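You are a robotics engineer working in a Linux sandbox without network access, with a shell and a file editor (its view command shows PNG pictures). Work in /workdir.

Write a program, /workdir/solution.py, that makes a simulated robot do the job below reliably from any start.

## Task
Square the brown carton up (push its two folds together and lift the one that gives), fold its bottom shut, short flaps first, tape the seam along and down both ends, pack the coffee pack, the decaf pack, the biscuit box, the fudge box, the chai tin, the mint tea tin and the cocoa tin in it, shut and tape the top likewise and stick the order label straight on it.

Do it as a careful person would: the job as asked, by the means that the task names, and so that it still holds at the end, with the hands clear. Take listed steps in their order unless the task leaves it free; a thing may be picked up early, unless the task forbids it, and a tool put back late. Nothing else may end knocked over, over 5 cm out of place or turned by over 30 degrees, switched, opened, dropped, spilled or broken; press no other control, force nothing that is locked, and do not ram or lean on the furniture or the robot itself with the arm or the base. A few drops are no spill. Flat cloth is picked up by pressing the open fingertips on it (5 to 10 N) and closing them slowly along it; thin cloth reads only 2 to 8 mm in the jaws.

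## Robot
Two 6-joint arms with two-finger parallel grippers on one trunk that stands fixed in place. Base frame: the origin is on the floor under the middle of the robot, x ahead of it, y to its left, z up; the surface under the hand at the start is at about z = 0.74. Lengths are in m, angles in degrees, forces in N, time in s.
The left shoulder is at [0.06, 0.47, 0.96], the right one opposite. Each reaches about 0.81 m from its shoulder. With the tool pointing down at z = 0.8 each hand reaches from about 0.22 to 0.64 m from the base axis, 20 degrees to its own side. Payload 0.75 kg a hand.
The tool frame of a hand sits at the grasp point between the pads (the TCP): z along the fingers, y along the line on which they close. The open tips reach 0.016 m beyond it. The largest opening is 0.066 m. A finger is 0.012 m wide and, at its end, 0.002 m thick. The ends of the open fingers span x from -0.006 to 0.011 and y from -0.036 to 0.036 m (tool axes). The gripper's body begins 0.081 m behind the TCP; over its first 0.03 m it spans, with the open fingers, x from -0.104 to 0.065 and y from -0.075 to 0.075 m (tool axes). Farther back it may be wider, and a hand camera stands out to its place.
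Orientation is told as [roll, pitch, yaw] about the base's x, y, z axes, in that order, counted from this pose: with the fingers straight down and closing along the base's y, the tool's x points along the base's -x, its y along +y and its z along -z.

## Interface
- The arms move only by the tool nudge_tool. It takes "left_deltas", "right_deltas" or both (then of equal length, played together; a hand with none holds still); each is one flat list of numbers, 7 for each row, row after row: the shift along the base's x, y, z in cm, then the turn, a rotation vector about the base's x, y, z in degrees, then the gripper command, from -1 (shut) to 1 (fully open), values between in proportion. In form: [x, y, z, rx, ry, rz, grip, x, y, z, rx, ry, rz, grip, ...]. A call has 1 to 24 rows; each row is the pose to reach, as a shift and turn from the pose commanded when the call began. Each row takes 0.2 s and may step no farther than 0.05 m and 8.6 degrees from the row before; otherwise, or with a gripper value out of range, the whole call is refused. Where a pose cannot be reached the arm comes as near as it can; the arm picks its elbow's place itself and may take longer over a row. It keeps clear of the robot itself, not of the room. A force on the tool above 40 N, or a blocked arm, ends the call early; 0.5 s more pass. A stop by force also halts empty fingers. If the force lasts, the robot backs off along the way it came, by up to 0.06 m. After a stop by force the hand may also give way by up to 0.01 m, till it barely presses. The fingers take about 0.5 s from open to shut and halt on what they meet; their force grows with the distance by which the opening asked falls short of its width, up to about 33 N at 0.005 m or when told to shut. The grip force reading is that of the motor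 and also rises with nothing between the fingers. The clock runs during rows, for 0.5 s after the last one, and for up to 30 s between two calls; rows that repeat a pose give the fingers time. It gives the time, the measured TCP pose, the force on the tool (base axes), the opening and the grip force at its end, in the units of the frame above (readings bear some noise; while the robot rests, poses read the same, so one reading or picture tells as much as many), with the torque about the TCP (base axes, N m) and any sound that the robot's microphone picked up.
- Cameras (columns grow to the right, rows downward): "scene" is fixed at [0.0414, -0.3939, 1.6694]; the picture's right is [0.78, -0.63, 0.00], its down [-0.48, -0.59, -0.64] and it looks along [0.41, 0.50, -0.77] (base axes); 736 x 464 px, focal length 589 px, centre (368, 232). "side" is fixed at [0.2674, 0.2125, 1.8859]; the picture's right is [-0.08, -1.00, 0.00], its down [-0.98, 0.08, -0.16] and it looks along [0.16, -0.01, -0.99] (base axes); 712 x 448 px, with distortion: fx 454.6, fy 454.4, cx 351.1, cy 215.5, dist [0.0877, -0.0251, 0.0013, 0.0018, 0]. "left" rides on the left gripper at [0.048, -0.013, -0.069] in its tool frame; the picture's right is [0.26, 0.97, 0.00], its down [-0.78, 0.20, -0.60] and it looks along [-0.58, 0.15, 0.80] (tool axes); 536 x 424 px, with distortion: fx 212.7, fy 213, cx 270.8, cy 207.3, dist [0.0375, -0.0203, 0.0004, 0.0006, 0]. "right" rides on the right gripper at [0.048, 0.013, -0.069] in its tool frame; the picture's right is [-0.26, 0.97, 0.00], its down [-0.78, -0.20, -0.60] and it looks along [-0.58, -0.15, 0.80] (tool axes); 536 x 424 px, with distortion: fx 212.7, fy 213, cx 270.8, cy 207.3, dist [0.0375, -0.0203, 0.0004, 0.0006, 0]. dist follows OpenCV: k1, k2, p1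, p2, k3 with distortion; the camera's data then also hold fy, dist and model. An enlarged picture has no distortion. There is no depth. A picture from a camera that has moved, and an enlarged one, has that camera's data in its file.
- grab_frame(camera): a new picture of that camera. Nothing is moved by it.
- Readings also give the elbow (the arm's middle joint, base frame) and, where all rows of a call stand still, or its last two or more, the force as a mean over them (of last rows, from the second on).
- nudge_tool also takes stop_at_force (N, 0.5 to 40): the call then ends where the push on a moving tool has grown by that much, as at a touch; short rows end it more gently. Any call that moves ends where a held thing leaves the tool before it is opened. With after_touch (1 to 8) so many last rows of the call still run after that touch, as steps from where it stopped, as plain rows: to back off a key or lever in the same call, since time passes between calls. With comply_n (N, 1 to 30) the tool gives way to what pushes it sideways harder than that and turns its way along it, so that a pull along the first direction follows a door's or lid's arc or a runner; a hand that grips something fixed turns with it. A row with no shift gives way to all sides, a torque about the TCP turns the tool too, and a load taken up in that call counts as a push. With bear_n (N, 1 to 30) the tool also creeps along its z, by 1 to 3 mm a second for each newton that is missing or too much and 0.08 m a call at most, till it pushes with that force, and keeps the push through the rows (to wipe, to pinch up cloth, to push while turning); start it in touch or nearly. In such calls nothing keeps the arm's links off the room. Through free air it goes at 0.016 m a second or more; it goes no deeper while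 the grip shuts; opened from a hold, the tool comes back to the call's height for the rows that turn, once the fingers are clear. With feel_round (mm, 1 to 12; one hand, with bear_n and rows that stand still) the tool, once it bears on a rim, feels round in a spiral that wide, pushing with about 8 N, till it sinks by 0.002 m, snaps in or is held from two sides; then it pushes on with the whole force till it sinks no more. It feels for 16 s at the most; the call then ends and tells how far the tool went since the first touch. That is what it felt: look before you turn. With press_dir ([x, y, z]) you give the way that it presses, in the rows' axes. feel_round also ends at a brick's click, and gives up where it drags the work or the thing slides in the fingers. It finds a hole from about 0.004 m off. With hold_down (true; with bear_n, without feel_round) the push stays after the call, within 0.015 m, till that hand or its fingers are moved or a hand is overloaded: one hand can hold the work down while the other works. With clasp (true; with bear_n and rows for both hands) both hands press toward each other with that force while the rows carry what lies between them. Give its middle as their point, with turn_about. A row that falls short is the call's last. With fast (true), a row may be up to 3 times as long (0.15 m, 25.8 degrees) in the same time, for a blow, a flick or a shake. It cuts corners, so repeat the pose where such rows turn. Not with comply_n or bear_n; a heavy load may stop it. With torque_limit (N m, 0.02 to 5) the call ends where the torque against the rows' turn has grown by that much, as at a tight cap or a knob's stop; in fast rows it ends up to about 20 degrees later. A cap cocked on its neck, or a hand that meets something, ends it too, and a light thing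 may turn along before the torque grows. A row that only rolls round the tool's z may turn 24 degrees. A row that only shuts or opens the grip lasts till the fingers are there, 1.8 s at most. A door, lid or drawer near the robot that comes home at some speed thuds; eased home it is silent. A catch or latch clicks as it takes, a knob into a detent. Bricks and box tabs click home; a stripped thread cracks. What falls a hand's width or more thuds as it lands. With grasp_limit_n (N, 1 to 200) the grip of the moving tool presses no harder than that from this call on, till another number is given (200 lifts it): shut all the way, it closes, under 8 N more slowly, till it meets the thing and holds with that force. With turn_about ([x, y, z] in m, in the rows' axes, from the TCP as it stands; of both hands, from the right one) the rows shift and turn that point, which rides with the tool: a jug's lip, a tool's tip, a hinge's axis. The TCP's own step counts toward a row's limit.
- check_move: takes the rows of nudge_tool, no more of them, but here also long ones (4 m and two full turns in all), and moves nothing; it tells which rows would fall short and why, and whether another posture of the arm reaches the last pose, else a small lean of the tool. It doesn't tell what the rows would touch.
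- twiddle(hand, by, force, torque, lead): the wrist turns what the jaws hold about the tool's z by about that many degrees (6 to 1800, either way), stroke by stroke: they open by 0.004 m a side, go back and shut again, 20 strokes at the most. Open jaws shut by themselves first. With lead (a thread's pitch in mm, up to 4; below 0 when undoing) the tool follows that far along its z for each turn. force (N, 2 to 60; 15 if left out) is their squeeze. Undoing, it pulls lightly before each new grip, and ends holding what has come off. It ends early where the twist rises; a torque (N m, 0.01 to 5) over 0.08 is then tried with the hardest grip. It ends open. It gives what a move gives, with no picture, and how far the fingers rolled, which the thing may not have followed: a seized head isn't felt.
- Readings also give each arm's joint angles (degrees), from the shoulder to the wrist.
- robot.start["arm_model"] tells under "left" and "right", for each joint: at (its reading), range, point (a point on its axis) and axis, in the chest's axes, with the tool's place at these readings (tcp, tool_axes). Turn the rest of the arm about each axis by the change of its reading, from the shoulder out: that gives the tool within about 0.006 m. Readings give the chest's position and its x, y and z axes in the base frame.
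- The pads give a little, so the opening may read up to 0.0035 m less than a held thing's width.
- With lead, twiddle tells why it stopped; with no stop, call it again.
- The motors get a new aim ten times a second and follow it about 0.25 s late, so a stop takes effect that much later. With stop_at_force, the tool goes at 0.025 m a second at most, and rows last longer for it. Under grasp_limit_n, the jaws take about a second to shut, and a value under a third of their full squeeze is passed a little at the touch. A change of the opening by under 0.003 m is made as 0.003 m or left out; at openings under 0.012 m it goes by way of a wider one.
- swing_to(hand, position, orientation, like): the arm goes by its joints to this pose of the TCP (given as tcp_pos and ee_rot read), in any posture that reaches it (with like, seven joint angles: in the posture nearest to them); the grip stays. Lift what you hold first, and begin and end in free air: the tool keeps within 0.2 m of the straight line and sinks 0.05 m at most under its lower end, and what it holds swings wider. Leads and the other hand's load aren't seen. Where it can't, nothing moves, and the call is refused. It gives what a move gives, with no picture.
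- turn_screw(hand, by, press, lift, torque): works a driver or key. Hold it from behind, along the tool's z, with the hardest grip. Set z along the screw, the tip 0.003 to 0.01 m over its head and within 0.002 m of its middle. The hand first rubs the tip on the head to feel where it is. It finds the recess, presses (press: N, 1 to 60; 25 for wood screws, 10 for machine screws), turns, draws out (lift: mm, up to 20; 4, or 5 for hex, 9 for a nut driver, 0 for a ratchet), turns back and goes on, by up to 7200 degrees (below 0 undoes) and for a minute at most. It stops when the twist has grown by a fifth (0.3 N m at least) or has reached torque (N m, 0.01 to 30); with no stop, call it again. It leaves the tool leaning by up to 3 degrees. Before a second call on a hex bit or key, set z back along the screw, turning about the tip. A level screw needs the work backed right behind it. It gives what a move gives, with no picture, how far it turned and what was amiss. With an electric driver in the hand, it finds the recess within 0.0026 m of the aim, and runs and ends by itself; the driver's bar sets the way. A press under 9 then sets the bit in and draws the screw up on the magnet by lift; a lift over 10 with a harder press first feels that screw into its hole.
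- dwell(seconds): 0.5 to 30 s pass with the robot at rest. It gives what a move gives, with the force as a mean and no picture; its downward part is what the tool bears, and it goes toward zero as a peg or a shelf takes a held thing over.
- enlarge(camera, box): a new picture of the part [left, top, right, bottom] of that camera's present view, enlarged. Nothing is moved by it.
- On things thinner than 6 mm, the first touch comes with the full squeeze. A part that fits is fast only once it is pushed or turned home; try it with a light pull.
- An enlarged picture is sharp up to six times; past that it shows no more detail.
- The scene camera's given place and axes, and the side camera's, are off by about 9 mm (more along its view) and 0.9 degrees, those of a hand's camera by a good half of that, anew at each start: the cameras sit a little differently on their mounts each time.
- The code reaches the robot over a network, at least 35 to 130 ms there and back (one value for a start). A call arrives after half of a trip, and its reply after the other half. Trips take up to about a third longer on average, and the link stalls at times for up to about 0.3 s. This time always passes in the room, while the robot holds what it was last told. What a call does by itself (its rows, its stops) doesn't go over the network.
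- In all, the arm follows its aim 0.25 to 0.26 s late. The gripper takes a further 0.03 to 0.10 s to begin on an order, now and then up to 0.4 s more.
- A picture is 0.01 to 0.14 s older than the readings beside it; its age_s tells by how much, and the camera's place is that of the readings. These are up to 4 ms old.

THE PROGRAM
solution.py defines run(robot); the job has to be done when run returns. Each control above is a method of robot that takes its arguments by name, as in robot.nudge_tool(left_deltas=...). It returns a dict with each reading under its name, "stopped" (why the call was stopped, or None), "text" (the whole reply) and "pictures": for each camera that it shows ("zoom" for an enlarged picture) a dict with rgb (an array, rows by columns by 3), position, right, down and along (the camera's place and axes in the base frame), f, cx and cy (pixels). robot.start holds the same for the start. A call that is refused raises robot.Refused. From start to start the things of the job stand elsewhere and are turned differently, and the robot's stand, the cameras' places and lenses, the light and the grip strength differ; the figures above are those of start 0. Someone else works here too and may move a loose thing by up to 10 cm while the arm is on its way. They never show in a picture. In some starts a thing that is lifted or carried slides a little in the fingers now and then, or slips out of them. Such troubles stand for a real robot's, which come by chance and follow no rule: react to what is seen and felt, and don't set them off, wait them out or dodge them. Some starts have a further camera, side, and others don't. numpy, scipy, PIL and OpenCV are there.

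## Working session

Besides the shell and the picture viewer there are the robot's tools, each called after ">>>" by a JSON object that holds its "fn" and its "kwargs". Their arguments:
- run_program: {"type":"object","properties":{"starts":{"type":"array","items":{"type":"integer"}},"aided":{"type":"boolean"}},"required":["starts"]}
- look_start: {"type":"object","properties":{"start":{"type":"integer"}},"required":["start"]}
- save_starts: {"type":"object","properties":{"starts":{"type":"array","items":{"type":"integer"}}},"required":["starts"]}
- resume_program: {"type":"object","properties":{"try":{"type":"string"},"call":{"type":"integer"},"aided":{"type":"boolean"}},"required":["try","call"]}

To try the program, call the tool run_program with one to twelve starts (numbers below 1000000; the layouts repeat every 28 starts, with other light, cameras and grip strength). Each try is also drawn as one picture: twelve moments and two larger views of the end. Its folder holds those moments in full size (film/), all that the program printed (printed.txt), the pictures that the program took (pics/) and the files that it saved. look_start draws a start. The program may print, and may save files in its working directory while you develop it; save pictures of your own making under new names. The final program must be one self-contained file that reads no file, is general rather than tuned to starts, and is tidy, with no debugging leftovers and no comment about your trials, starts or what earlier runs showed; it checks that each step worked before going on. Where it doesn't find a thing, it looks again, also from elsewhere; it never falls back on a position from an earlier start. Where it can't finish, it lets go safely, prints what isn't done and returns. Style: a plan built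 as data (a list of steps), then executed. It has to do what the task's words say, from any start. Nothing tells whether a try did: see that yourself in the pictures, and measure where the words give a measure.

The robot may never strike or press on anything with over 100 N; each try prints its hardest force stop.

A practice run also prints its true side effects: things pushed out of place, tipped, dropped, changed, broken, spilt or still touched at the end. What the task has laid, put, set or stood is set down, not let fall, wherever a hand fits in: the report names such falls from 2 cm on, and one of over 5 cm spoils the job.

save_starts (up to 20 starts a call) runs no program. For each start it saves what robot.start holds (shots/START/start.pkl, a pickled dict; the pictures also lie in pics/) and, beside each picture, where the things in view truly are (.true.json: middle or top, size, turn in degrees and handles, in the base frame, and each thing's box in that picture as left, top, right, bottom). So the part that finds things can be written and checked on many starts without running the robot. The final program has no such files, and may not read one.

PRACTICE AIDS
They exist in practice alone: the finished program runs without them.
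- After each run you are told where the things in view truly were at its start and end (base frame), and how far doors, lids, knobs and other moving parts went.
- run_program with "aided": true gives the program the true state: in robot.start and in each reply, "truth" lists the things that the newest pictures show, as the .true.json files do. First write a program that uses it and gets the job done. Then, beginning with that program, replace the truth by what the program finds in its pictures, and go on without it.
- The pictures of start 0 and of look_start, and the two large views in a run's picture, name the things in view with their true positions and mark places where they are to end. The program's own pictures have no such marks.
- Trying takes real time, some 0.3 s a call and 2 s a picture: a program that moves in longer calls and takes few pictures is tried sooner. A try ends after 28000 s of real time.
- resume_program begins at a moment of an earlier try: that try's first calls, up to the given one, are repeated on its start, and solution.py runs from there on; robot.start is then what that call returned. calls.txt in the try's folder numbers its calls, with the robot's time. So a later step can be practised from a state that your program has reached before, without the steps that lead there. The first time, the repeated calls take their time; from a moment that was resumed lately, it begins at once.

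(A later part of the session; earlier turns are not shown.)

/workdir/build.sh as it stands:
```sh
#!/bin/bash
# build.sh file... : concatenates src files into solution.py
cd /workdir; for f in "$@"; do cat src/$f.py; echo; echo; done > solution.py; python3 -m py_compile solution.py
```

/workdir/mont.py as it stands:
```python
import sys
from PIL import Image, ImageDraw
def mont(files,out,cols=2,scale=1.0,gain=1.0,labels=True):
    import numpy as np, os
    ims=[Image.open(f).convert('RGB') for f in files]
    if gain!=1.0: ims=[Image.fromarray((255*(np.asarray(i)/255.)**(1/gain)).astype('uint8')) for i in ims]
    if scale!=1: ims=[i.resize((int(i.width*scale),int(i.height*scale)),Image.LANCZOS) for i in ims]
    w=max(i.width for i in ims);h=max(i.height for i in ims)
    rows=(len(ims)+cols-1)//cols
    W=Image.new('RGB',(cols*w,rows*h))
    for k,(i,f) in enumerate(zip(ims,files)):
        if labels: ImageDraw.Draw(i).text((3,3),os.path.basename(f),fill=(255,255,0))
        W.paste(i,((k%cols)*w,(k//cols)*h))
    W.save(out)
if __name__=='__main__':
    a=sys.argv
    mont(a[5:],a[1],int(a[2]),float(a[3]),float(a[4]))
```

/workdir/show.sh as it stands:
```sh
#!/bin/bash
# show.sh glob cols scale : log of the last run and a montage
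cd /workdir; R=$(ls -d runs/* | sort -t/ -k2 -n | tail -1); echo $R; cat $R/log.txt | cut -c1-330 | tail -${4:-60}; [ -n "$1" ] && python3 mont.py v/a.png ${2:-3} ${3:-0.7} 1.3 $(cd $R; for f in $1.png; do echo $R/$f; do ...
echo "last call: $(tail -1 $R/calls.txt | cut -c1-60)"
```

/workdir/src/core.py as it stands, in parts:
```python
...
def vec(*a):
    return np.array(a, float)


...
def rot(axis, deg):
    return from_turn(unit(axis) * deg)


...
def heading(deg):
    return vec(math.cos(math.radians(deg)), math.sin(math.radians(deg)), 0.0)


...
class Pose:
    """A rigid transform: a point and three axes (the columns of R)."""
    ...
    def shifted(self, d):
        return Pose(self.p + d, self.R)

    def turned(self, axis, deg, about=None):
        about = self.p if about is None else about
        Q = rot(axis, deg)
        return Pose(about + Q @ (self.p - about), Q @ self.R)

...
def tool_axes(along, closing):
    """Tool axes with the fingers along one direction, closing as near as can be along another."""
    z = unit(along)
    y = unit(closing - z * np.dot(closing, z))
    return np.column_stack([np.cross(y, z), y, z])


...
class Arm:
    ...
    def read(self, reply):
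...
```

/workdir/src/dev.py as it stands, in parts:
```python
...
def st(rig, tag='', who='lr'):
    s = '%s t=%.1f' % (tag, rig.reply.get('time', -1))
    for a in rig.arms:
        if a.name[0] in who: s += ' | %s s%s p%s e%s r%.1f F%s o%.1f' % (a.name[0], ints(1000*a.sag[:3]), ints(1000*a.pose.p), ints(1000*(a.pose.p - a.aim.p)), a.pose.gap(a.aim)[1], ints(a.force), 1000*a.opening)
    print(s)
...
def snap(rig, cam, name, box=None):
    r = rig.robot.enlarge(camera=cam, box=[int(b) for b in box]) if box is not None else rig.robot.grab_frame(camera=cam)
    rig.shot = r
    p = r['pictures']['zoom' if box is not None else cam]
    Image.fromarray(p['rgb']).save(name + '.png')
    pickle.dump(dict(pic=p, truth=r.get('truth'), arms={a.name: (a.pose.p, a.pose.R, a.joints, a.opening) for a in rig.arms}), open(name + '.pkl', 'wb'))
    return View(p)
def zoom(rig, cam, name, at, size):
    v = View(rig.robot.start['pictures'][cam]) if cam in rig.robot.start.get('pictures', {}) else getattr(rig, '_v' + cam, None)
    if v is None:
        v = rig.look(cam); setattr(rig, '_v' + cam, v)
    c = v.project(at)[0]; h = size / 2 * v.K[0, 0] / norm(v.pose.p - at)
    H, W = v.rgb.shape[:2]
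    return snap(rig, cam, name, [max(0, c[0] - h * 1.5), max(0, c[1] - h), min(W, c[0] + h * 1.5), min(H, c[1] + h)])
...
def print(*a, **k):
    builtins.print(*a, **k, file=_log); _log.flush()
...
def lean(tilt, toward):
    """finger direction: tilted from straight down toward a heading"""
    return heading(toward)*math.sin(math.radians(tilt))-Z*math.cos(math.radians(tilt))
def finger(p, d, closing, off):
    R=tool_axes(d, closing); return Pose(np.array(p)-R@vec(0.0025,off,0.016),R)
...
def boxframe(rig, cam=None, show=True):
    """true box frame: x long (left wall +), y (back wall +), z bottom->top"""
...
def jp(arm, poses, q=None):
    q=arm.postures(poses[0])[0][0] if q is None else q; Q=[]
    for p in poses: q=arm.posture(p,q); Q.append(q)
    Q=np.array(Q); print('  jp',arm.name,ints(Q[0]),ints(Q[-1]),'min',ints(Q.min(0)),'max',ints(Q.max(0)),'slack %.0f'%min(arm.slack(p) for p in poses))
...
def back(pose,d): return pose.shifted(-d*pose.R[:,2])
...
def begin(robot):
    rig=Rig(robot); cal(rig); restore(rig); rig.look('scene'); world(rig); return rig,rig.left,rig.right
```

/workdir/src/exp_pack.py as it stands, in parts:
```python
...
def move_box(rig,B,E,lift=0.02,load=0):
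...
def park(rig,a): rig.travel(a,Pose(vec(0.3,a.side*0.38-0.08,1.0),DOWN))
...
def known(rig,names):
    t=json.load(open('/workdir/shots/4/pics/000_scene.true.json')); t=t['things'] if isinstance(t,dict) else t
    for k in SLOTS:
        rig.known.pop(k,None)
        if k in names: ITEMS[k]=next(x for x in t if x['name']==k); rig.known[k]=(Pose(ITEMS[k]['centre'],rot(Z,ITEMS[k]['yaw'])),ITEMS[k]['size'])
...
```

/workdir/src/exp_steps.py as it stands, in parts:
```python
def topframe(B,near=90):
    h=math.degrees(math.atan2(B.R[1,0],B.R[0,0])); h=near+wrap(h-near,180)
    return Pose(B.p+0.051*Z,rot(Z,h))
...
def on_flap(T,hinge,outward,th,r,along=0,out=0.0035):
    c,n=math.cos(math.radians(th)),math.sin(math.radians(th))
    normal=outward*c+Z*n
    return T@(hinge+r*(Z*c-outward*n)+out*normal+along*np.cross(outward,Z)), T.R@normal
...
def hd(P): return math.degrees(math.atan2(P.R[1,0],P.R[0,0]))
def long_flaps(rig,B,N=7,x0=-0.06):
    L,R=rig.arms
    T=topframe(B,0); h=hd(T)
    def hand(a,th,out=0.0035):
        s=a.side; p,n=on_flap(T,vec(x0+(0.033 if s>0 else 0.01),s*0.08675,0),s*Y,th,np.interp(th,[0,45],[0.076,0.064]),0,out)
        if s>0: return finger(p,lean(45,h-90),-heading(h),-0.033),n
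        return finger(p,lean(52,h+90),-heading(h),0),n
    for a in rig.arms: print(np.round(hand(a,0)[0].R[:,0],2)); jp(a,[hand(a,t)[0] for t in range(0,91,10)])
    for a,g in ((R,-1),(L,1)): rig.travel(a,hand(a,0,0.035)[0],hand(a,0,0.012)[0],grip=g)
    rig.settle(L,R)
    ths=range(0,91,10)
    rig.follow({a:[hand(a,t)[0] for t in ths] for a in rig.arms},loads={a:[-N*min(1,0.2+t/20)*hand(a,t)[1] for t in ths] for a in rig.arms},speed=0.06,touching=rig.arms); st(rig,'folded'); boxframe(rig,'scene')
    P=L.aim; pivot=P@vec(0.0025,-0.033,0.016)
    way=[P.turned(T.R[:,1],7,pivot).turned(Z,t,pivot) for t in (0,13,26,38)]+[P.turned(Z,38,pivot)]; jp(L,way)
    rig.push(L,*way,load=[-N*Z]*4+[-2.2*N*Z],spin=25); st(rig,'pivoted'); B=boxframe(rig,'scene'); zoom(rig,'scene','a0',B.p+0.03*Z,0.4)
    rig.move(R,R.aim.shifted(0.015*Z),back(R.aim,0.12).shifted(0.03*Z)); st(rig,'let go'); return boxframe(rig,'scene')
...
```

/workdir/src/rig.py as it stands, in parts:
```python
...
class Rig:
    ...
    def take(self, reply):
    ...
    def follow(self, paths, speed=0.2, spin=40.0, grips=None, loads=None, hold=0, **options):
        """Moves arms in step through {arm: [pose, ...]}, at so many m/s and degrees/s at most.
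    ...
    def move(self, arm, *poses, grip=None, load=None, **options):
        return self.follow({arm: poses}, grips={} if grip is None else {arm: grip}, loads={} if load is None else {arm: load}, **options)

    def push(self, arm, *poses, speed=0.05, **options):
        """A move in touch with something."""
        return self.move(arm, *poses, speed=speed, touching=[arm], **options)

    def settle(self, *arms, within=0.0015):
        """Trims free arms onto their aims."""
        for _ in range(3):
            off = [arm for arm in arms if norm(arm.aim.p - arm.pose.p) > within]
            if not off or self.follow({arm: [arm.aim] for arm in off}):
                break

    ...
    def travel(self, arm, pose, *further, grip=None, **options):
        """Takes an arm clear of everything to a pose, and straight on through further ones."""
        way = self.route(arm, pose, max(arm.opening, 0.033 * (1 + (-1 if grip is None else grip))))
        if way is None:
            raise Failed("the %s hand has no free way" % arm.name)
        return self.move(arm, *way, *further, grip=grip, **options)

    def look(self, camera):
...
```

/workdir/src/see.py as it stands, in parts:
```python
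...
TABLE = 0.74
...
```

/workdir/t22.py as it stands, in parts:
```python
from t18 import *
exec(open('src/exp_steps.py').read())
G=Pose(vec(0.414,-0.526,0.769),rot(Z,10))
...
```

```bash
cd /workdir; cat > src/exp_close.py <<'E'
def short2(rig,B,most=122,hold=8,N=7):
    L,R=rig.arms; T=topframe(B,0)
    def hand(a,th,out=0.0035):
        s=-a.side; y=np.interp(th,[45,100],[0,0.04])
        p,n=on_flap(T,vec(s*0.12175,s*y,-0.004),s*X,th,0.055,0,out)
        d=T.R@vec(-s*math.tan(math.radians(np.interp(th,[0,130],[32,8]))),s*math.tan(math.radians(25)),-1)
        return finger(p,d,T.R@X*-s,0),n
    for a in rig.arms:
        print(np.round(hand(a,90)[0].R[:,0],2)); jp(a,[hand(a,t)[0] for t in range(0,most+1,10)])
    for a in (R,L): rig.travel(a,hand(a,0,0.025)[0],hand(a,0,0.012)[0],grip=-1,grasp_limit_n=200)
    rig.settle(L,R)
    def fold(ths,N=N,**o): rig.follow({a:[hand(a,t)[0] for t in ths] for a in rig.arms},loads={a:[-N*min(1,t/30)*hand(a,t)[1] for t in ths] for a in rig.arms},speed=0.08,touching=rig.arms,**o); st(rig,str(ths[-1])); boxframe(rig,'scene')
    fold([0,10,20,30,40]); fold([50,60,70,80,90]); fold([100,110,most]); zoom(rig,'scene','a2',B.p+0.03*Z,0.5)
    rig.take(rig.robot.dwell(seconds=hold)); st(rig,'held')
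    fold([105,90],3); fold([75,60],0)
    rig.follow({a:[a.aim.shifted(0.1*Z+a.side*0.04*Y)] for a in rig.arms}); return boxframe(rig,'scene')
E
cat > src/exp.py <<'E'
START=4
def experiment(robot):
    rig,L,R=begin(robot); known(rig,[])
    B=boxframe(rig,'scene'); rig.box=(B.shifted(0.043*Z),(0.25,0.18,0.19))
    B=short2(rig,B); print('SHORT DONE',rig.reply['time']); rig.look('left'); boxframe(rig)
    long_flaps(rig,B)
E
./build.sh core see calib rig dev exp_steps exp_pack exp_close exp
```

```text
(no output)
```

>>> {"fn": "resume_program", "kwargs": {"try": "094_start4", "call": 431, "aided": true}}

```text
start 4: the program ran to its end; ended at 782 s after 31 calls; force stops 0; side effects: tp carton back top is still touched; tp carton front top is still touched; picture: runs/095_start4/film.png
truly, at the start (base frame, m): brown carton middle [0.4, -0.085, 0.742], turned -90.0 degrees; coffee pack middle [0.304, 0.172, 0.757], turned -114.0 degrees; brown carton inside top [0.355, -0.085, 0.828], turned -90.0 degrees; decaf pack middle [0.42, 0.333, 0.757], turned 74.0 degrees; biscuit box middle [0.461, 0.151, 0.755], turned 24.0 degrees; fudge box middle [0.603, -0.041, 0.754], turned -148.0 degrees; chai tin middle [0.575, 0.096, 0.758], turned 164.0 degrees; mint tea tin middle [0.5, 0.245, 0.758], turned 106.0 degrees; cocoa tin middle [0.618, 0.211, 0.758], turned 14.0 degrees; order label middle [0.645, -0.47, 0.815], turned -90.0 degrees; brown carton left bottom flap middle [0.31, -0.05, 0.749], turned to 0.0 degrees (shut 90.0, open 0.0); brown carton front bottom flap middle [0.306, -0.085, 0.742], turned to 0.0 degrees (shut 90.0, open 0.0); brown carton left wall middle [0.4, -0.05, 0.749], turned to 2.0 degrees (shut 90.0,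 open 0.0); brown carton back bottom flap middle [0.306, -0.255, 0.752], turned to 0.0 degrees (shut 90.0, open 0.0); brown carton back wall middle [0.4, -0.255, 0.752], turned to 178.0 degrees (shut 90.0, open 0.0); brown carton left top flap middle [0.49, -0.05, 0.749], turned to 0.0 degrees (shut 90.0, open 0.0)
truly, at the end (base frame, m): brown carton middle [0.36, -0.117, 0.792], turned 169.0 degrees; coffee pack middle [0.338, 0.037, 0.764], turned -12.0 degrees; brown carton inside top [0.377, -0.032, 0.748], turned 169.0 degrees; decaf pack middle [0.443, 0.011, 0.764], turned 170.0 degrees; biscuit box middle [0.315, -0.083, 0.762], turned -11.0 degrees; fudge box middle [0.426, -0.093, 0.761], turned -5.0 degrees; chai tin middle [0.44, -0.039, 0.765], turned 170.0 degrees; mint tea tin middle [0.374, -0.036, 0.761], turned -8.0 degrees; cocoa tin middle [0.319, -0.024, 0.765], turned 167.0 degrees; order label middle [0.645, -0.47, 0.815], turned -90.0 degrees; brown carton back top flap middle [0.392, 0.051, 0.886], turned to 3.9 degrees (shut 90.0, open 0.0); brown carton front top flap middle [0.361, -0.115, 0.886], turned to 2.4 degrees (shut 90.0, open 0.0); brown carton back wall middle [0.393, 0.054, 0.792], turned to 90.6 degrees (shut 90.0, open 0.0); brown carton right top flap middle [0.294, -0.015, 0.86], turned to 61.0 degrees (shut 90.0, open 0.0); brown carton left top flap middle [0.455, -0.048, 0.848], turned to 77.9 degrees (shut 90.0, open 0.0); brown carton front bottom flap middle [0.369, -0.075, 0.742], turned to 90.0 degrees (shut 90.0, open 0.0)
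truly, parts that move: brown carton left bottom flap turns from 90 (shut) to 0 (open) degrees: 0 at the start, 0 to 90 on the way, 89.7 at the end; brown carton front bottom flap turns from 90 (shut) to 0 (open) degrees: 0 at the start, 0 to 90.2 on the way, 90 at the end; brown carton left wall turns from 90 (shut) to 0 (open) degrees: 2 at the start, 2 to 89.4 on the way, 89.4 at the end; brown carton back bottom flap turns from 90 (shut) to 0 (open) degrees: 0 at the start, 0 to 90.2 on the way, 90.1 at the end; brown carton back wall turns from 90 (shut) to 0 (open) degrees: 178 at the start, 90.6 to 178 on the way, 90.6 at the end; brown carton left top flap turns from 90 (shut) to 0 (open) degrees: 0 at the start, 0 to 129.7 on the way, 77.9 at the end; brown carton right top flap turns from 90 (shut) to 0 (open) degrees: -0 at the start, -0 to 87.7 on the way, 61 at the end; brown carton front top flap turns from 90 (shut) to 0 (open) degrees: 0.9 at the start, -1.4 to 2.6 on the way, 2.4 at the end
```

```bash
cd /workdir; ./show.sh 'a?' 3 0.7
```

```text
runs/095_start4
    B(375,-31,792) hd-23.2 up(0,0,100) phi89.2 res0.8 backT=1 rightB=90 rightT=0
[ 0.36  0.83 -0.42]
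  jp left (70,12,114,-21,16,-17) (62,36,86,21,36,-61) min (62,12,86,-21,16,-61) max (70,36,114,21,36,-17) slack 9
[-0.36 -0.83 -0.42]
  jp right (28,51,46,41,86,-51) (41,45,69,27,50,-42) min (28,40,46,27,50,-51) max (41,51,69,41,86,-42) slack 6
40 t=745.0 | l s(3,-5,6) p(290,13,897) e(2,3,-1) r0.8 F(-7,6,2) o0.0 | r s(0,1,2) p(467,-82,890) e(6,-9,-8) r1.2 F(15,2,2) o0.0
    B(368,-42,792) hd-20.3 up(0,0,100) phi89.2 res0.6 backT=1 frontT=-1 leftT=39 rightT=44
90 t=746.8 | l s(3,-5,6) p(309,-23,868) e(10,7,10) r1.7 F(-3,8,17) o0.0 | r s(0,1,2) p(453,-43,848) e(2,-10,-10) r1.4 F(-6,-7,5) o0.0
    B(371,-49,792) hd-15.7 up(0,0,100) phi89.2 res0.6 backT=9 leftB=90 leftT=106 rightT=80
122 t=748.3 | l s(3,-5,6) p(302,-39,860) e(11,-5,31) r3.9 F(1,5,27) o0.0 | r s(0,1,2) p(457,-31,824) e(-1,-3,-5) r1.1 F(-3,-1,10) o0.0
    B(371,-51,792) hd-14.8 up(0,0,100) phi89.4 res0.7 leftB=90 leftT=130 rightT=87
held t=757.6 | l s(3,-5,6) p(302,-40,859) e(10,-6,31) r4.1 F(3,0,26) o0.0 | r s(0,1,2) p(458,-32,823) e(0,-3,-5) r1.0 F(-3,-1,12) o0.0
90 t=758.9 | l s(3,-5,6) p(306,-28,865) e(8,2,7) r0.9 F(6,-7,4) o0.0 | r s(0,1,2) p(446,-32,847) e(-5,1,-11) r1.2 F(8,8,-2) o0.0
    B(371,-51,792) hd-14.8 up(0,0,100) phi89.4 res0.6 backT=14 leftT=104 rightT=83
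60 t=760.5 | l s(3,-5,6) p(298,-5,883) e(0,0,-1) r0.4 F(4,-8,-1) o0.0 | r s(0,1,2) p(451,-57,876) e(-1,0,-8) r0.9 F(1,1,-4) o0.0
    B(371,-51,792) hd-14.8 up(0,0,100) phi89.4 res0.6 backT=7 frontT=-1 leftT=78 rightT=74
    B(371,-51,792) hd-15.0 up(0,0,100) phi89.4 res0.4 backT=4 frontT=-1 leftT=78 rightT=61
SHORT DONE 762.0
    B(371,-51,792) hd-15.0 up(0,0,100) phi89.4 res0.4 backT=4 frontT=-1 leftT=78 rightT=61
[-0.18 -0.68  0.71]
  jp left (41,20,101,52,50,88) (49,33,95,59,41,85) min (41,20,95,52,41,85) max (49,33,101,59,50,90) slack 34
[-0.16 -0.59 -0.79]
  jp right (42,-2,135,95,26,-116) (48,19,126,125,25,-144) min (42,-2,126,95,23,-144) max (48,19,135,125,26,-116) slack 14
  >> t=782.1 stopped in row 10 (left hand): the arm was blocked (hand on something outside); the commanded pose is now the measured one
STOP t=782.1 | l s(3,-4,3) p(377,73,889) e(0,0,0) r0.0 F(4,-2,-4) o65.7 | r s(0,1,-2) p(324,-126,885) e(0,0,0) r0.0 F(4,3,-3) o0.0
    box ([0.36, -0.117, 0.792], 169.0, 90) backT=3.9 backW=90.6 frontB=90.0 frontT=2.4 leftT=77.9 rightT=61.0
last call: 462 782.3 s grab_frame
```

```bash
cd /workdir; cat > src/exp_close.py <<'E'
def short2(rig,B,most=122,hold=8,N=6):
    L,R=rig.arms; T=topframe(B,0)
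    def hand(a,th,out=0.0035):
        s=-a.side
        p,n=on_flap(T,vec(s*0.12175,0.042,-0.004),s*X,th,0.055,0,out)
        d=T.R@vec(-s*math.tan(math.radians(np.interp(th,[0,130],[32,8]))),math.tan(math.radians(25)),-1)
        return finger(p,d,-T.R@X,0),n
    for a in rig.arms:
        print(np.round(hand(a,90)[0].R[:,0],2)); jp(a,[hand(a,t)[0] for t in range(0,most+1,10)])
    for a in (R,L): rig.travel(a,hand(a,0,0.025)[0],hand(a,0,0.012)[0],grip=-1,grasp_limit_n=200)
    rig.settle(L,R)
    def fold(ths,N=N,**o): rig.follow({a:[hand(a,t)[0] for t in ths] for a in rig.arms},loads={a:[-N*min(1,t/100)*hand(a,t)[1] for t in ths] for a in rig.arms},speed=0.08,touching=rig.arms,**o); st(rig,str(ths[-1])); boxframe(rig,'scene')
    fold([0,10,20,30,40]); fold([50,60,70,80,90]); fold([100,110,most]); zoom(rig,'scene','a2',B.p+0.03*Z,0.5)
    rig.take(rig.robot.dwell(seconds=hold)); st(rig,'held')
    fold([105,90],3); fold([75,60],0)
    rig.follow({a:[a.aim.shifted(0.1*Z)] for a in rig.arms}); return boxframe(rig,'scene')
def trap(rig,B,roll=20,most=55):
    L,R=rig.arms; T=topframe(B,0); h=hd(T)
    Rm=rot(Y,-roll)@tool_axes(lean(12,-90),X)
    W=T@Pose(vec(0.052,-0.005,-0.008)-Rm@vec(0.0025,0.034,0.016),Rm); print(np.round(W.R[:,0],2)); jp(L,[W,W.shifted(0.1*Z)])
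    def hand(th,out=0.0035):
        p,n=on_flap(T,vec(-0.05,-0.08675,0),-Y,th,0.06,0,out)
        return finger(p,lean(60,h+90),-heading(h),0),n
    jp(R,[hand(t)[0] for t in (0,20,40,most)]); print(np.round(hand(0)[0].R[:,0],2))
    rig.travel(R,hand(0,0.04)[0],grip=-1)
    rig.travel(L,W.shifted(0.14*Z),W.shifted(0.06*Z),grip=1); rig.settle(L); rig.push(L,W,load=-3*Z); st(rig,'wedge'); boxframe(rig,'scene'); snap(rig,'left','a3')
    for ths in ([0,10,20],[30,40],[most]):
        rig.push(R,*[hand(t)[0] for t in ths],load=[-8*t/90*hand(t)[1] for t in ths]); st(rig,str(ths[-1])); boxframe(rig,'scene')
    zoom(rig,'scene','a4',T.p,0.4)
    rig.push(L,W.shifted(0.14*Z),speed=0.1); boxframe(rig,'scene')
    rig.push(R,hand(25)[0],hand(0,0.04)[0]); return boxframe(rig,'scene')
E
cat > src/exp.py <<'E'
START=4
def experiment(robot):
    rig,L,R=begin(robot); known(rig,[])
    B=boxframe(rig,'scene'); rig.box=(B.shifted(0.043*Z),(0.25,0.18,0.19))
    B=short2(rig,B); print('SHORT DONE',rig.reply['time']); rig.box=(B.shifted(0.043*Z),(0.25,0.18,0.19))
    B=trap(rig,B); rig.box=(B.shifted(0.043*Z),(0.25,0.18,0.19))
    long_flaps(rig,B)
E
./build.sh core see calib rig dev exp_steps exp_pack exp_close exp
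```

```text
(no output)
```

>>> {"fn": "resume_program", "kwargs": {"try": "094_start4", "call": 431, "aided": true}}

```text
start 4: the program ran to its end; ended at 737 s after 5 calls; force stops 0; side effects: none; picture: runs/096_start4/film.png
truly, at the start (base frame, m): brown carton middle [0.4, -0.085, 0.742], turned -90.0 degrees; coffee pack middle [0.304, 0.172, 0.757], turned -114.0 degrees; brown carton inside top [0.355, -0.085, 0.828], turned -90.0 degrees; decaf pack middle [0.42, 0.333, 0.757], turned 74.0 degrees; biscuit box middle [0.461, 0.151, 0.755], turned 24.0 degrees; fudge box middle [0.603, -0.041, 0.754], turned -148.0 degrees; chai tin middle [0.575, 0.096, 0.758], turned 164.0 degrees; mint tea tin middle [0.5, 0.245, 0.758], turned 106.0 degrees; cocoa tin middle [0.618, 0.211, 0.758], turned 14.0 degrees; order label middle [0.645, -0.47, 0.815], turned -90.0 degrees; brown carton left bottom flap middle [0.31, -0.05, 0.749], turned to 0.0 degrees (shut 90.0, open 0.0); brown carton front bottom flap middle [0.306, -0.085, 0.742], turned to 0.0 degrees (shut 90.0, open 0.0); brown carton left wall middle [0.4, -0.05, 0.749], turned to 2.0 degrees (shut 90.0, open 0.0); brown carton back bottom flap middle [0.306, -0.255, 0.752], turned to 0.0 degrees (shut 90.0, open 0.0); brown carton back wall middle [0.4, -0.255, 0.752], turned to 178.0 degrees (shut 90.0, open 0.0); brown carton left top flap middle [0.49, -0.05, 0.749], turned to 0.0 degrees (shut 90.0, open 0.0)
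truly, at the end (base frame, m): brown carton middle [0.341, -0.112, 0.792], turned 157.0 degrees; coffee pack middle [0.351, 0.045, 0.764], turned -24.0 degrees; brown carton inside top [0.376, -0.032, 0.748], turned 157.0 degrees; decaf pack middle [0.448, -0.004, 0.764], turned 159.0 degrees; biscuit box middle [0.304, -0.069, 0.762], turned -23.0 degrees; fudge box middle [0.41, -0.101, 0.761], turned -17.0 degrees; chai tin middle [0.435, -0.051, 0.765], turned 158.0 degrees; mint tea tin middle [0.371, -0.035, 0.762], turned -20.0 degrees; cocoa tin middle [0.32, -0.012, 0.765], turned 156.0 degrees; order label middle [0.645, -0.47, 0.815], turned -90.0 degrees; brown carton left top flap middle [0.487, -0.079, 0.882], turned to 0.0 degrees (shut 90.0, open 0.0); brown carton left wall middle [0.487, -0.079, 0.792], turned to 89.1 degrees (shut 90.0, open 0.0); brown carton back top flap middle [0.408, 0.048, 0.886], turned to 0.8 degrees (shut 90.0, open 0.0); brown carton left bottom flap middle [0.447, -0.063, 0.745], turned to 89.8 degrees (shut 90.0, open 0.0); brown carton front top flap middle [0.341, -0.112, 0.886], turned to -1.2 degrees (shut 90.0, open 0.0); brown carton back wall middle [0.408, 0.049, 0.792], turned to 90.8 degrees (shut 90.0, open 0.0)
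truly, parts that move: brown carton left bottom flap turns from 90 (shut) to 0 (open) degrees: 0 at the start, 0 to 89.8 on the way, 89.8 at the end; brown carton front bottom flap turns from 90 (shut) to 0 (open) degrees: 0 at the start, 0 to 0 on the way, 0 at the end; brown carton left wall turns from 90 (shut) to 0 (open) degrees: 2 at the start, 2 to 89.1 on the way, 89.1 at the end; brown carton back bottom flap turns from 90 (shut) to 0 (open) degrees: 0 at the start, 0 to 0 on the way, 0 at the end; brown carton back wall turns from 90 (shut) to 0 (open) degrees: 178 at the start, 90.8 to 178 on the way, 90.8 at the end; brown carton left top flap turns from 90 (shut) to 0 (open) degrees: 0 at the start, 0 to 0 on the way, 0 at the end; brown carton back top flap turns from 90 (shut) to 0 (open) degrees: 0.8 at the start, 0.8 to 0.8 on the way, 0.8 at the end; brown carton right top flap turns from 90 (shut) to 0 (open) degrees: -0 at the start, -0 to -0 on the way, -0 at the end
```

```bash
cd /workdir; ./show.sh 'a?' 2 0.7
```

```text
runs/096_start4
    B(375,-31,792) hd-23.2 up(0,0,100) phi89.2 res0.8 backT=1 rightB=90 rightT=0
[-0.36 -0.83 -0.42]
  jp left (80,26,92,-43,69,161) (69,48,64,-27,80,145) min (69,26,64,-43,69,145) max (80,48,92,-27,80,161) slack 19
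[-0.36 -0.83 -0.42]
  jp right (30,69,11,41,98,-38) (41,45,68,27,51,-42) min (30,45,11,27,51,-45) max (41,69,68,41,98,-38) slack -5
  >> t=737.0 right hand out of reach, approached as far as the arm can: row 14 (row 14: joint 2 at its end (1 is at the shoulder); short by 0.022 m and 2.0 degrees)
STOP t=737.0 | l s(2,-4,-2) p(301,301,1007) e(0,0,0) r0.0 F(0,0,-1) o55.6 | r s(0,-2,-5) p(527,-78,902) e(0,0,0) r0.0 F(-4,-2,1) o0.0
    box ([0.341, -0.112, 0.792], 157.0, 90) backT=0.8 backW=90.8 frontT=-1.2 leftB=89.8 leftT=0.0 leftW=89.1
last call: 436 737.2 s grab_frame
```

```bash
cd /workdir; sed -i 's/def short2(rig,B,most=122,hold=8,N=6):/def short2(rig,B,most=122,hold=8,N=6):/; s/    L,R=rig.arms; T=topframe(B,0)$/    L,R=rig.arms; T=topframe(B,-70)/' src/exp_close.py
cat > src/exp.py <<'E'
START=4
def experiment(robot):
    rig,L,R=begin(robot); known(rig,[])
    B=boxframe(rig,'scene'); rig.box=(B.shifted(0.043*Z),(0.25,0.18,0.19))
    B=move_box(rig,B,Pose(vec(0.38,-0.04,TABLE+0.1035),rot(Z,-70)),lift=0.003)
    B=short2(rig,B); print('SHORT DONE',rig.reply['time']); rig.box=(B.shifted(0.043*Z),(0.25,0.18,0.19)); park(rig,L)
    B=move_box(rig,B,Pose(vec(0.38,-0.04,TABLE+0.1035),rot(Z,-23)),lift=0.003)
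    B=trap(rig,B); rig.box=(B.shifted(0.043*Z),(0.25,0.18,0.19))
    long_flaps(rig,B)
E
./build.sh core see calib rig dev exp_steps exp_pack exp_close exp
```

```text
(no output)
```

>>> {"fn": "resume_program", "kwargs": {"try": "094_start4", "call": 431, "aided": true}}

```text
start 4: the program ran to its end; ended at 851 s after 73 calls; force stops 0; side effects: tp carton back top is still touched; tp carton front top is still touched; picture: runs/097_start4/film.png
truly, at the start (base frame, m): brown carton middle [0.4, -0.085, 0.742], turned -90.0 degrees; coffee pack middle [0.304, 0.172, 0.757], turned -114.0 degrees; brown carton inside top [0.355, -0.085, 0.828], turned -90.0 degrees; decaf pack middle [0.42, 0.333, 0.757], turned 74.0 degrees; biscuit box middle [0.461, 0.151, 0.755], turned 24.0 degrees; fudge box middle [0.603, -0.041, 0.754], turned -148.0 degrees; chai tin middle [0.575, 0.096, 0.758], turned 164.0 degrees; mint tea tin middle [0.5, 0.245, 0.758], turned 106.0 degrees; cocoa tin middle [0.618, 0.211, 0.758], turned 14.0 degrees; order label middle [0.645, -0.47, 0.815], turned -90.0 degrees; brown carton left bottom flap middle [0.31, -0.05, 0.749], turned to 0.0 degrees (shut 90.0, open 0.0); brown carton front bottom flap middle [0.306, -0.085, 0.742], turned to 0.0 degrees (shut 90.0, open 0.0); brown carton left wall middle [0.4, -0.05, 0.749], turned to 2.0 degrees (shut 90.0, open 0.0); brown carton back bottom flap middle [0.306, -0.255, 0.752], turned to 0.0 degrees (shut 90.0, open 0.0); brown carton back wall middle [0.4, -0.255, 0.752], turned to 178.0 degrees (shut 90.0, open 0.0); brown carton left top flap middle [0.49, -0.05, 0.749], turned to 0.0 degrees (shut 90.0, open 0.0)
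truly, at the end (base frame, m): brown carton middle [0.371, -0.042, 0.792], turned 139.0 degrees; coffee pack middle [0.428, 0.102, 0.764], turned -42.0 degrees; brown carton inside top [0.428, 0.023, 0.748], turned 139.0 degrees; decaf pack middle [0.508, 0.028, 0.764], turned 140.0 degrees; biscuit box middle [0.349, 0.009, 0.762], turned -41.0 degrees; fudge box middle [0.441, -0.053, 0.761], turned -35.0 degrees; chai tin middle [0.481, -0.014, 0.765], turned 139.0 degrees; mint tea tin middle [0.424, 0.021, 0.761], turned -38.0 degrees; cocoa tin middle [0.381, 0.058, 0.765], turned 138.0 degrees; order label middle [0.645, -0.47, 0.815], turned -90.0 degrees; brown carton back top flap middle [0.481, 0.085, 0.886], turned to 8.4 degrees (shut 90.0, open 0.0); brown carton front top flap middle [0.373, -0.04, 0.886], turned to 3.5 degrees (shut 90.0, open 0.0); brown carton right top flap middle [0.368, 0.075, 0.848], turned to 78.0 degrees (shut 90.0, open 0.0); brown carton back wall middle [0.485, 0.089, 0.792], turned to 90.1 degrees (shut 90.0, open 0.0); brown carton right wall middle [0.336, 0.103, 0.792], turned to 89.9 degrees (shut 90.0, open 0.0); brown carton right bottom flap middle [0.368, 0.075, 0.745], turned to 89.7 degrees (shut 90.0, open 0.0)
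truly, parts that move: brown carton left bottom flap turns from 90 (shut) to 0 (open) degrees: 0 at the start, 0 to 89.8 on the way, 89.7 at the end; brown carton front bottom flap turns from 90 (shut) to 0 (open) degrees: 0 at the start, 0 to 90.1 on the way, 90 at the end; brown carton left wall turns from 90 (shut) to 0 (open) degrees: 2 at the start, 2 to 89.2 on the way, 89.1 at the end; brown carton back bottom flap turns from 90 (shut) to 0 (open) degrees: 0 at the start, 0 to 0 on the way, 0 at the end; brown carton back wall turns from 90 (shut) to 0 (open) degrees: 178 at the start, 90.1 to 178 on the way, 90.1 at the end; brown carton left top flap turns from 90 (shut) to 0 (open) degrees: 0 at the start, 0 to 129.6 on the way, 78 at the end; brown carton back top flap turns from 90 (shut) to 0 (open) degrees: 0.8 at the start, 0.8 to 8.4 on the way, 8.4 at the end; brown carton right top flap turns from 90 (shut) to 0 (open) degrees: -0 at the start, -0 to 129.6 on the way, 78 at the end
```

```bash
cd /workdir; ./show.sh 'a?' 2 0.7
```

```text
runs/097_start4
    B(375,-31,792) hd-23.2 up(0,0,100) phi89.2 res0.8 backT=1 rightB=90 rightT=0
move box right [-0.     -0.0867  0.066 ] [ 0.  0. -1.]
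pinched t=740.3 | r s(0,2,1) p(341,-112,911) e(1,-1,2) r0.5 F(0,0,9) o2.3
turned t=742.5 | r s(0,2,1) p(297,-69,911) e(-1,0,2) r2.7 F(-1,-2,7) o2.5
    B(375,-32,792) hd-65.9 up(0,0,100) phi89.1 res0.7 backT=1 frontB=90 frontT=0 leftT=0 rightT=0
[-0.83 -0.37 -0.42]
  jp left (59,11,115,-46,25,116) (63,37,85,-34,50,107) min (59,11,85,-46,25,107) max (63,37,115,-34,50,116) slack 18
[-0.83 -0.37 -0.42]
  jp right (28,23,96,46,43,-32) (45,32,94,1,29,18) min (28,23,94,1,29,-32) max (45,32,96,46,43,18) slack 20
40 t=759.6 | l s(2,-5,1) p(371,72,896) e(1,1,-2) r0.2 F(-3,9,4) o0.0 | r s(3,-1,7) p(459,-116,902) e(11,-13,4) r1.4 F(-5,-10,4) o0.0
    B(376,-32,792) hd-65.4 up(0,0,100) phi89.1 res0.6 backT=1 leftT=25 rightT=42
90 t=761.5 | l s(2,-5,1) p(381,51,852) e(1,3,-6) r0.8 F(-4,8,4) o0.0 | r s(3,-1,7) p(446,-88,862) e(8,-7,5) r1.3 F(0,-3,6) o0.0
    B(376,-32,792) hd-65.5 up(0,0,100) phi89.1 res0.4 backT=1 leftT=88 rightT=98
122 t=762.9 | l s(2,-5,1) p(377,55,823) e(-2,3,-6) r0.6 F(-1,5,5) o0.0 | r s(3,-1,7) p(445,-95,831) e(5,-9,2) r1.2 F(2,2,5) o0.0
    B(376,-32,792) hd-65.4 up(0,0,100) phi89.1 res0.7 leftB=90 leftT=130 rightB=90 rightT=130
held t=772.2 | l s(2,-5,1) p(377,55,822) e(-2,2,-6) r0.8 F(-1,4,4) o0.0 | r s(3,-1,7) p(445,-95,830) e(5,-9,1) r1.0 F(0,2,6) o0.0
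90 t=773.5 | l s(2,-5,1) p(379,48,850) e(-2,0,-8) r0.7 F(4,-7,-2) o0.0 | r s(3,-1,7) p(437,-85,854) e(-1,-4,-4) r0.7 F(0,0,-3) o0.0
    B(376,-32,792) hd-65.5 up(0,0,100) phi89.1 res0.4 backT=1 leftT=98 rightT=99
60 t=774.7 | l s(2,-5,1) p(377,59,878) e(0,1,-6) r0.4 F(4,-7,-2) o0.0 | r s(3,-1,7) p(444,-91,882) e(1,-1,-3) r0.8 F(5,5,-3) o0.0
    B(376,-32,792) hd-65.5 up(0,0,100) phi89.1 res0.4 backT=1 leftT=78 rightT=78
    B(376,-32,792) hd-65.5 up(0,0,100) phi89.1 res0.6 backT=1 frontT=0 leftT=78 rightT=78
SHORT DONE 776.2
move box right [-0.     -0.0867  0.066 ] [ 0.  0. -1.]
pinched t=786.7 | r s(0,2,1) p(300,-69,910) e(3,-1,1) r0.4 F(2,0,11) o2.5
turned t=788.9 | r s(0,2,1) p(347,-122,910) e(1,-2,0) r2.1 F(3,3,11) o2.5
    B(384,-43,792) hd-27.0 up(0,0,100) phi89.1 res0.7 backT=1 frontB=90 frontT=0 leftT=78 rightT=78
[ 0.51  0.84 -0.2 ]
  jp left (58,47,62,-2,46,-57) (58,42,53,-2,61,-57) min (58,42,53,-2,46,-57) max (58,47,62,-2,61,-57) slack 10
  jp right (52,4,140,161,26,-168) (53,15,130,165,26,-171) min (52,4,130,161,25,-171) max (53,15,140,165,26,-168) slack 6
[-0.23 -0.45 -0.87]
wedge t=814.9 | l s(4,-5,16) p(395,-51,845) e(0,2,7) r0.2 F(-1,4,2) o65.4 | r s(1,1,-2) p(274,-148,911) e(-3,-3,-3) r1.3 F(1,-1,1) o0.0
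    B(383,-41,792) hd-26.9 up(0,0,100) phi89.1 res0.8 backT=1 frontB=90 frontT=0 leftT=90 rightT=88
20 t=817.7 | l s(4,-5,16) p(396,-50,844) e(1,3,5) r0.4 F(-2,4,3) o65.7 | r s(1,1,-2) p(303,-95,907) e(0,-2,-4) r0.7 F(-4,-7,2) o0.0
    B(386,-30,792) hd-31.9 up(0,0,100) phi89.1 res0.6 backT=1 frontB=90 frontT=5 leftT=92 rightT=88
40 t=819.3 | l s(4,-5,16) p(397,-49,843) e(2,4,4) r0.4 F(3,-2,3) o65.7 | r s(1,1,-2) p(308,-78,895) e(-3,-1,-7) r1.1 F(-4,-7,3) o0.0
    B(393,-16,792) hd-38.9 up(0,0,100) phi89.1 res0.6 frontB=90 frontT=4 leftB=90 leftT=92 rightT=86
55 t=820.8 | l s(4,-5,16) p(397,-49,843) e(2,5,4) r0.4 F(2,-2,2) o65.7 | r s(1,1,-2) p(312,-68,881) e(-4,-1,-9) r0.9 F(-5,-7,1) o0.0
    B(398,-8,792) hd-43.1 up(0,0,100) phi89.1 res0.6 frontB=90 frontT=4 leftB=90 leftT=93 rightT=85
    B(401,-2,792) hd-45.5 up(0,0,100) phi89.1 res0.7 backT=1 frontB=90 frontT=2 leftT=78 rightT=78
    B(401,-2,792) hd-45.5 up(0,0,100) phi89.1 res0.6 backT=1 frontB=90 frontT=2 leftT=78 rightT=78
[-0.5  -0.5   0.71]
  jp left (30,43,61,40,91,74) (37,45,71,43,77,70) min (30,42,61,40,77,70) max (37,45,71,43,91,74) slack 16
[-0.44 -0.43 -0.79]
  jp right (68,10,119,-84,20,100) (64,29,107,-106,18,120) min (64,10,107,-106,18,99) max (68,29,119,-83,20,120) slack 9
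  >> t=850.5 stopped in row 11 (left hand): the arm was blocked (hand on something outside); the commanded pose is now the measured one
STOP t=850.5 | l s(3,-3,3) p(450,135,895) e(0,0,0) r0.0 F(-1,4,-2) o65.8 | r s(1,1,3) p(304,-4,883) e(0,0,0) r0.0 F(2,5,-5) o0.0
    box ([0.371, -0.042, 0.792], 139.0, 90) backT=8.4 backW=90.1 frontT=3.5 rightB=89.7 rightT=78.0 rightW=89.9
last call: 504 850.7 s grab_frame
```

```bash
cd /workdir; grep -n " 776\.\| 77[7-9]\." runs/097_start4/calls.txt | head -4; python3 - <<'E'
import re
s=open('src/exp_close.py').read()
s=s[:s.index('def trap')]+'''def trap(rig,B,roll=20,most=70):
    L,R=rig.arms; T=topframe(B,-70); h=hd(T)
    Rm=rot(Y,-roll)@tool_axes(lean(12,90),-X)
    W=T@Pose(vec(0.052,0.015,-0.008)-Rm@vec(0.0025,-0.034,0.016),Rm); print(np.round(W.R[:,0],2)); jp(L,[W,W.shifted(0.1*Z)])
    def hand(th,out=0,g=1):
        P=back(finger(vec(0.097,0.08675,0.055),lean(45,180),Y*g,0),out)
        return T@P.turned(X,th,vec(0,0.08675,0))
    for g in (1,-1): jp(R,[hand(t,0,g) for t in (0,20,40,most)]); print(np.round(hand(0,0,g).R[:,0],2))
    g=1 if hand(0,0,1).R[2,0]>0 else -1
    rig.travel(L,W.shifted(0.14*Z),W.shifted(0.06*Z),grip=1)
    rig.travel(R,hand(0,0.07,g),hand(0,0.05,g),grip=0.0); rig.settle(L,R); rig.move(R,hand(0,0,g),speed=0.08); rig.push(R,R.aim,grip=-1,hold=3); st(rig,'pinched'); boxframe(rig,'scene')
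    rig.push(L,W,load=-3*Z); st(rig,'wedge'); boxframe(rig,'scene')
    for ths in ([10,20],[30,45]):
        rig.push(R,*[hand(t,0,g) for t in ths],load=-4*Z,spin=25); st(rig,str(ths[-1])); boxframe(rig,'scene')
    zoom(rig,'scene','a4',T.p,0.4)
    rig.push(L,W.shifted(0.14*Z),speed=0.1); boxframe(rig,'scene'); rig.move(L,L.aim.shifted(0.1*Y))
    rig.push(R,*[hand(t,0,g) for t in (55,most)],load=-4*Z,spin=25); st(rig,'most'); boxframe(rig,'scene'); zoom(rig,'scene','a5',T.p,0.4); rig.robot.dwell(seconds=4)
    rig.push(R,*[hand(t,0,g) for t in (55,40)],spin=25); rig.push(R,R.aim,grip=0,hold=2); rig.move(R,hand(40,0.07,g)); return boxframe(rig,'scene')
'''
open('src/exp_close.py','w').write(s)
s=open('src/exp_steps.py').read()
s=s.replace("def long_flaps(rig,B,N=7,x0=-0.06):","def long_flaps(rig,B,N=7,x0=-0.06,rest=0):")
s=s.replace("rig.travel(a,hand(a,0,0.035)[0],hand(a,0,0.012)[0],grip=g)\n    rig.settle(L,R)\n    ths=range(0,91,10)\n    rig.follow({a:[hand(a,t)[0] for t in ths] for a in rig.arms},loads={a:[-N*min(1,0.2+t/20)*hand(a,t)[1] for t in ths]",
"rig.travel(a,hand(a,own(a,0),0.035)[0],hand(a,own(a,0),0.012)[0],grip=g)\n    rig.settle(L,R)\n    ths=range(0,91,10)\n    rig.follow({a:[hand(a,own(a,t))[0] for t in ths] for a in rig.arms},loads={a:[-N*min(1,0.2+t/20)*hand(a,own(a,t))[1] for t in ths]")
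s=s.replace("    T=topframe(B,0); h=hd(T)\n    def hand(a,th,out=0.0035):","    T=topframe(B,0); h=hd(T); own=lambda a,t: max(t,min(t,15)+rest) if a is L else t\n    def hand(a,th,out=0.0035):")
open('src/exp_steps.py','w').write(s)
E
cat > src/exp.py <<'E'
START=4
def experiment(robot):
    rig,L,R=begin(robot); known(rig,[])
    B=boxframe(rig,'scene'); rig.box=(B.shifted(0.043*Z),(0.25,0.18,0.19))
    B=trap(rig,B); rig.box=(B.shifted(0.043*Z),(0.25,0.18,0.19)); park(rig,L)
    B=move_box(rig,B,Pose(vec(0.39,-0.05,TABLE+0.1035),rot(Z,-18)),lift=0.003)
    long_flaps(rig,B,rest=40)
E
./build.sh core see calib rig dev exp_steps exp_pack exp_close exp
```

```text
463:463 776.2 s nudge_tool
464:464 776.3 s grab_frame
465:465 778.7 s nudge_tool
```

>>> {"fn": "resume_program", "kwargs": {"try": "097_start4", "call": 464, "aided": true}}

```text
start 4: the program ran to its end; ended at 860 s after 51 calls; force stops 0; side effects: tp carton back top is still touched; tp carton front top is still touched; picture: runs/098_start4/film.png
truly, at the start (base frame, m): brown carton middle [0.4, -0.085, 0.742], turned -90.0 degrees; coffee pack middle [0.304, 0.172, 0.757], turned -114.0 degrees; brown carton inside top [0.355, -0.085, 0.828], turned -90.0 degrees; decaf pack middle [0.42, 0.333, 0.757], turned 74.0 degrees; biscuit box middle [0.461, 0.151, 0.755], turned 24.0 degrees; fudge box middle [0.603, -0.041, 0.754], turned -148.0 degrees; chai tin middle [0.575, 0.096, 0.758], turned 164.0 degrees; mint tea tin middle [0.5, 0.245, 0.758], turned 106.0 degrees; cocoa tin middle [0.618, 0.211, 0.758], turned 14.0 degrees; order label middle [0.645, -0.47, 0.815], turned -90.0 degrees; brown carton left bottom flap middle [0.31, -0.05, 0.749], turned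 to 0.0 degrees (shut 90.0, open 0.0); brown carton front bottom flap middle [0.306, -0.085, 0.742], turned to 0.0 degrees (shut 90.0, open 0.0); brown carton left wall middle [0.4, -0.05, 0.749], turned to 2.0 degrees (shut 90.0, open 0.0); brown carton back bottom flap middle [0.306, -0.255, 0.752], turned to 0.0 degrees (shut 90.0, open 0.0); brown carton back wall middle [0.4, -0.255, 0.752], turned to 178.0 degrees (shut 90.0, open 0.0); brown carton left top flap middle [0.49, -0.05, 0.749], turned to 0.0 degrees (shut 90.0, open 0.0)
truly, at the end (base frame, m): brown carton middle [0.365, -0.13, 0.792], turned 158.0 degrees; coffee pack middle [0.37, 0.026, 0.764], turned -22.0 degrees; brown carton inside top [0.397, -0.05, 0.748], turned 158.0 degrees; decaf pack middle [0.468, -0.019, 0.764], turned 160.0 degrees; biscuit box middle [0.326, -0.089, 0.762], turned -22.0 degrees; fudge box middle [0.433, -0.118, 0.761], turned -15.0 degrees; chai tin middle [0.457, -0.067, 0.765], turned 159.0 degrees; mint tea tin middle [0.393, -0.053, 0.761], turned -18.0 degrees; cocoa tin middle [0.34, -0.031, 0.765], turned 157.0 degrees; order label middle [0.645, -0.47, 0.815], turned -90.0 degrees; brown carton right top flap middle [0.323, -0.02, 0.839], turned to 90.0 degrees (shut 90.0, open 0.0); brown carton back top flap middle [0.411, -0.008, 0.843], turned to 90.3 degrees (shut 90.0, open 0.0); brown carton front top flap middle [0.381, -0.09, 0.843], turned to 90.3 degrees (shut 90.0, open 0.0); brown carton right wall middle [0.282, -0.004, 0.792], turned to 89.1 degrees (shut 90.0, open 0.0); brown carton right bottom flap middle [0.323, -0.02, 0.745], turned to 89.7 degrees (shut 90.0, open 0.0); brown carton back wall middle [0.426, 0.032, 0.792], turned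 to 90.9 degrees (shut 90.0, open 0.0)
truly, parts that move: brown carton left bottom flap turns from 90 (shut) to 0 (open) degrees: 0 at the start, 0 to 89.8 on the way, 89.7 at the end; brown carton front bottom flap turns from 90 (shut) to 0 (open) degrees: 0 at the start, 0 to 90.1 on the way, 90 at the end; brown carton left wall turns from 90 (shut) to 0 (open) degrees: 2 at the start, 2 to 89.2 on the way, 89.1 at the end; brown carton back bottom flap turns from 90 (shut) to 0 (open) degrees: 0 at the start, 0 to 90 on the way, 90 at the end; brown carton back wall turns from 90 (shut) to 0 (open) degrees: 178 at the start, 90.8 to 178 on the way, 90.9 at the end; brown carton left top flap turns from 90 (shut) to 0 (open) degrees: 0 at the start, 0 to 129.6 on the way, 85.2 at the end; brown carton back top flap turns from 90 (shut) to 0 (open) degrees: 0.8 at the start, 0.5 to 90.3 on the way, 90.3 at the end; brown carton right top flap turns from 90 (shut) to 0 (open) degrees: -0 at the start, -0 to 129.6 on the way, 90 at the end
```

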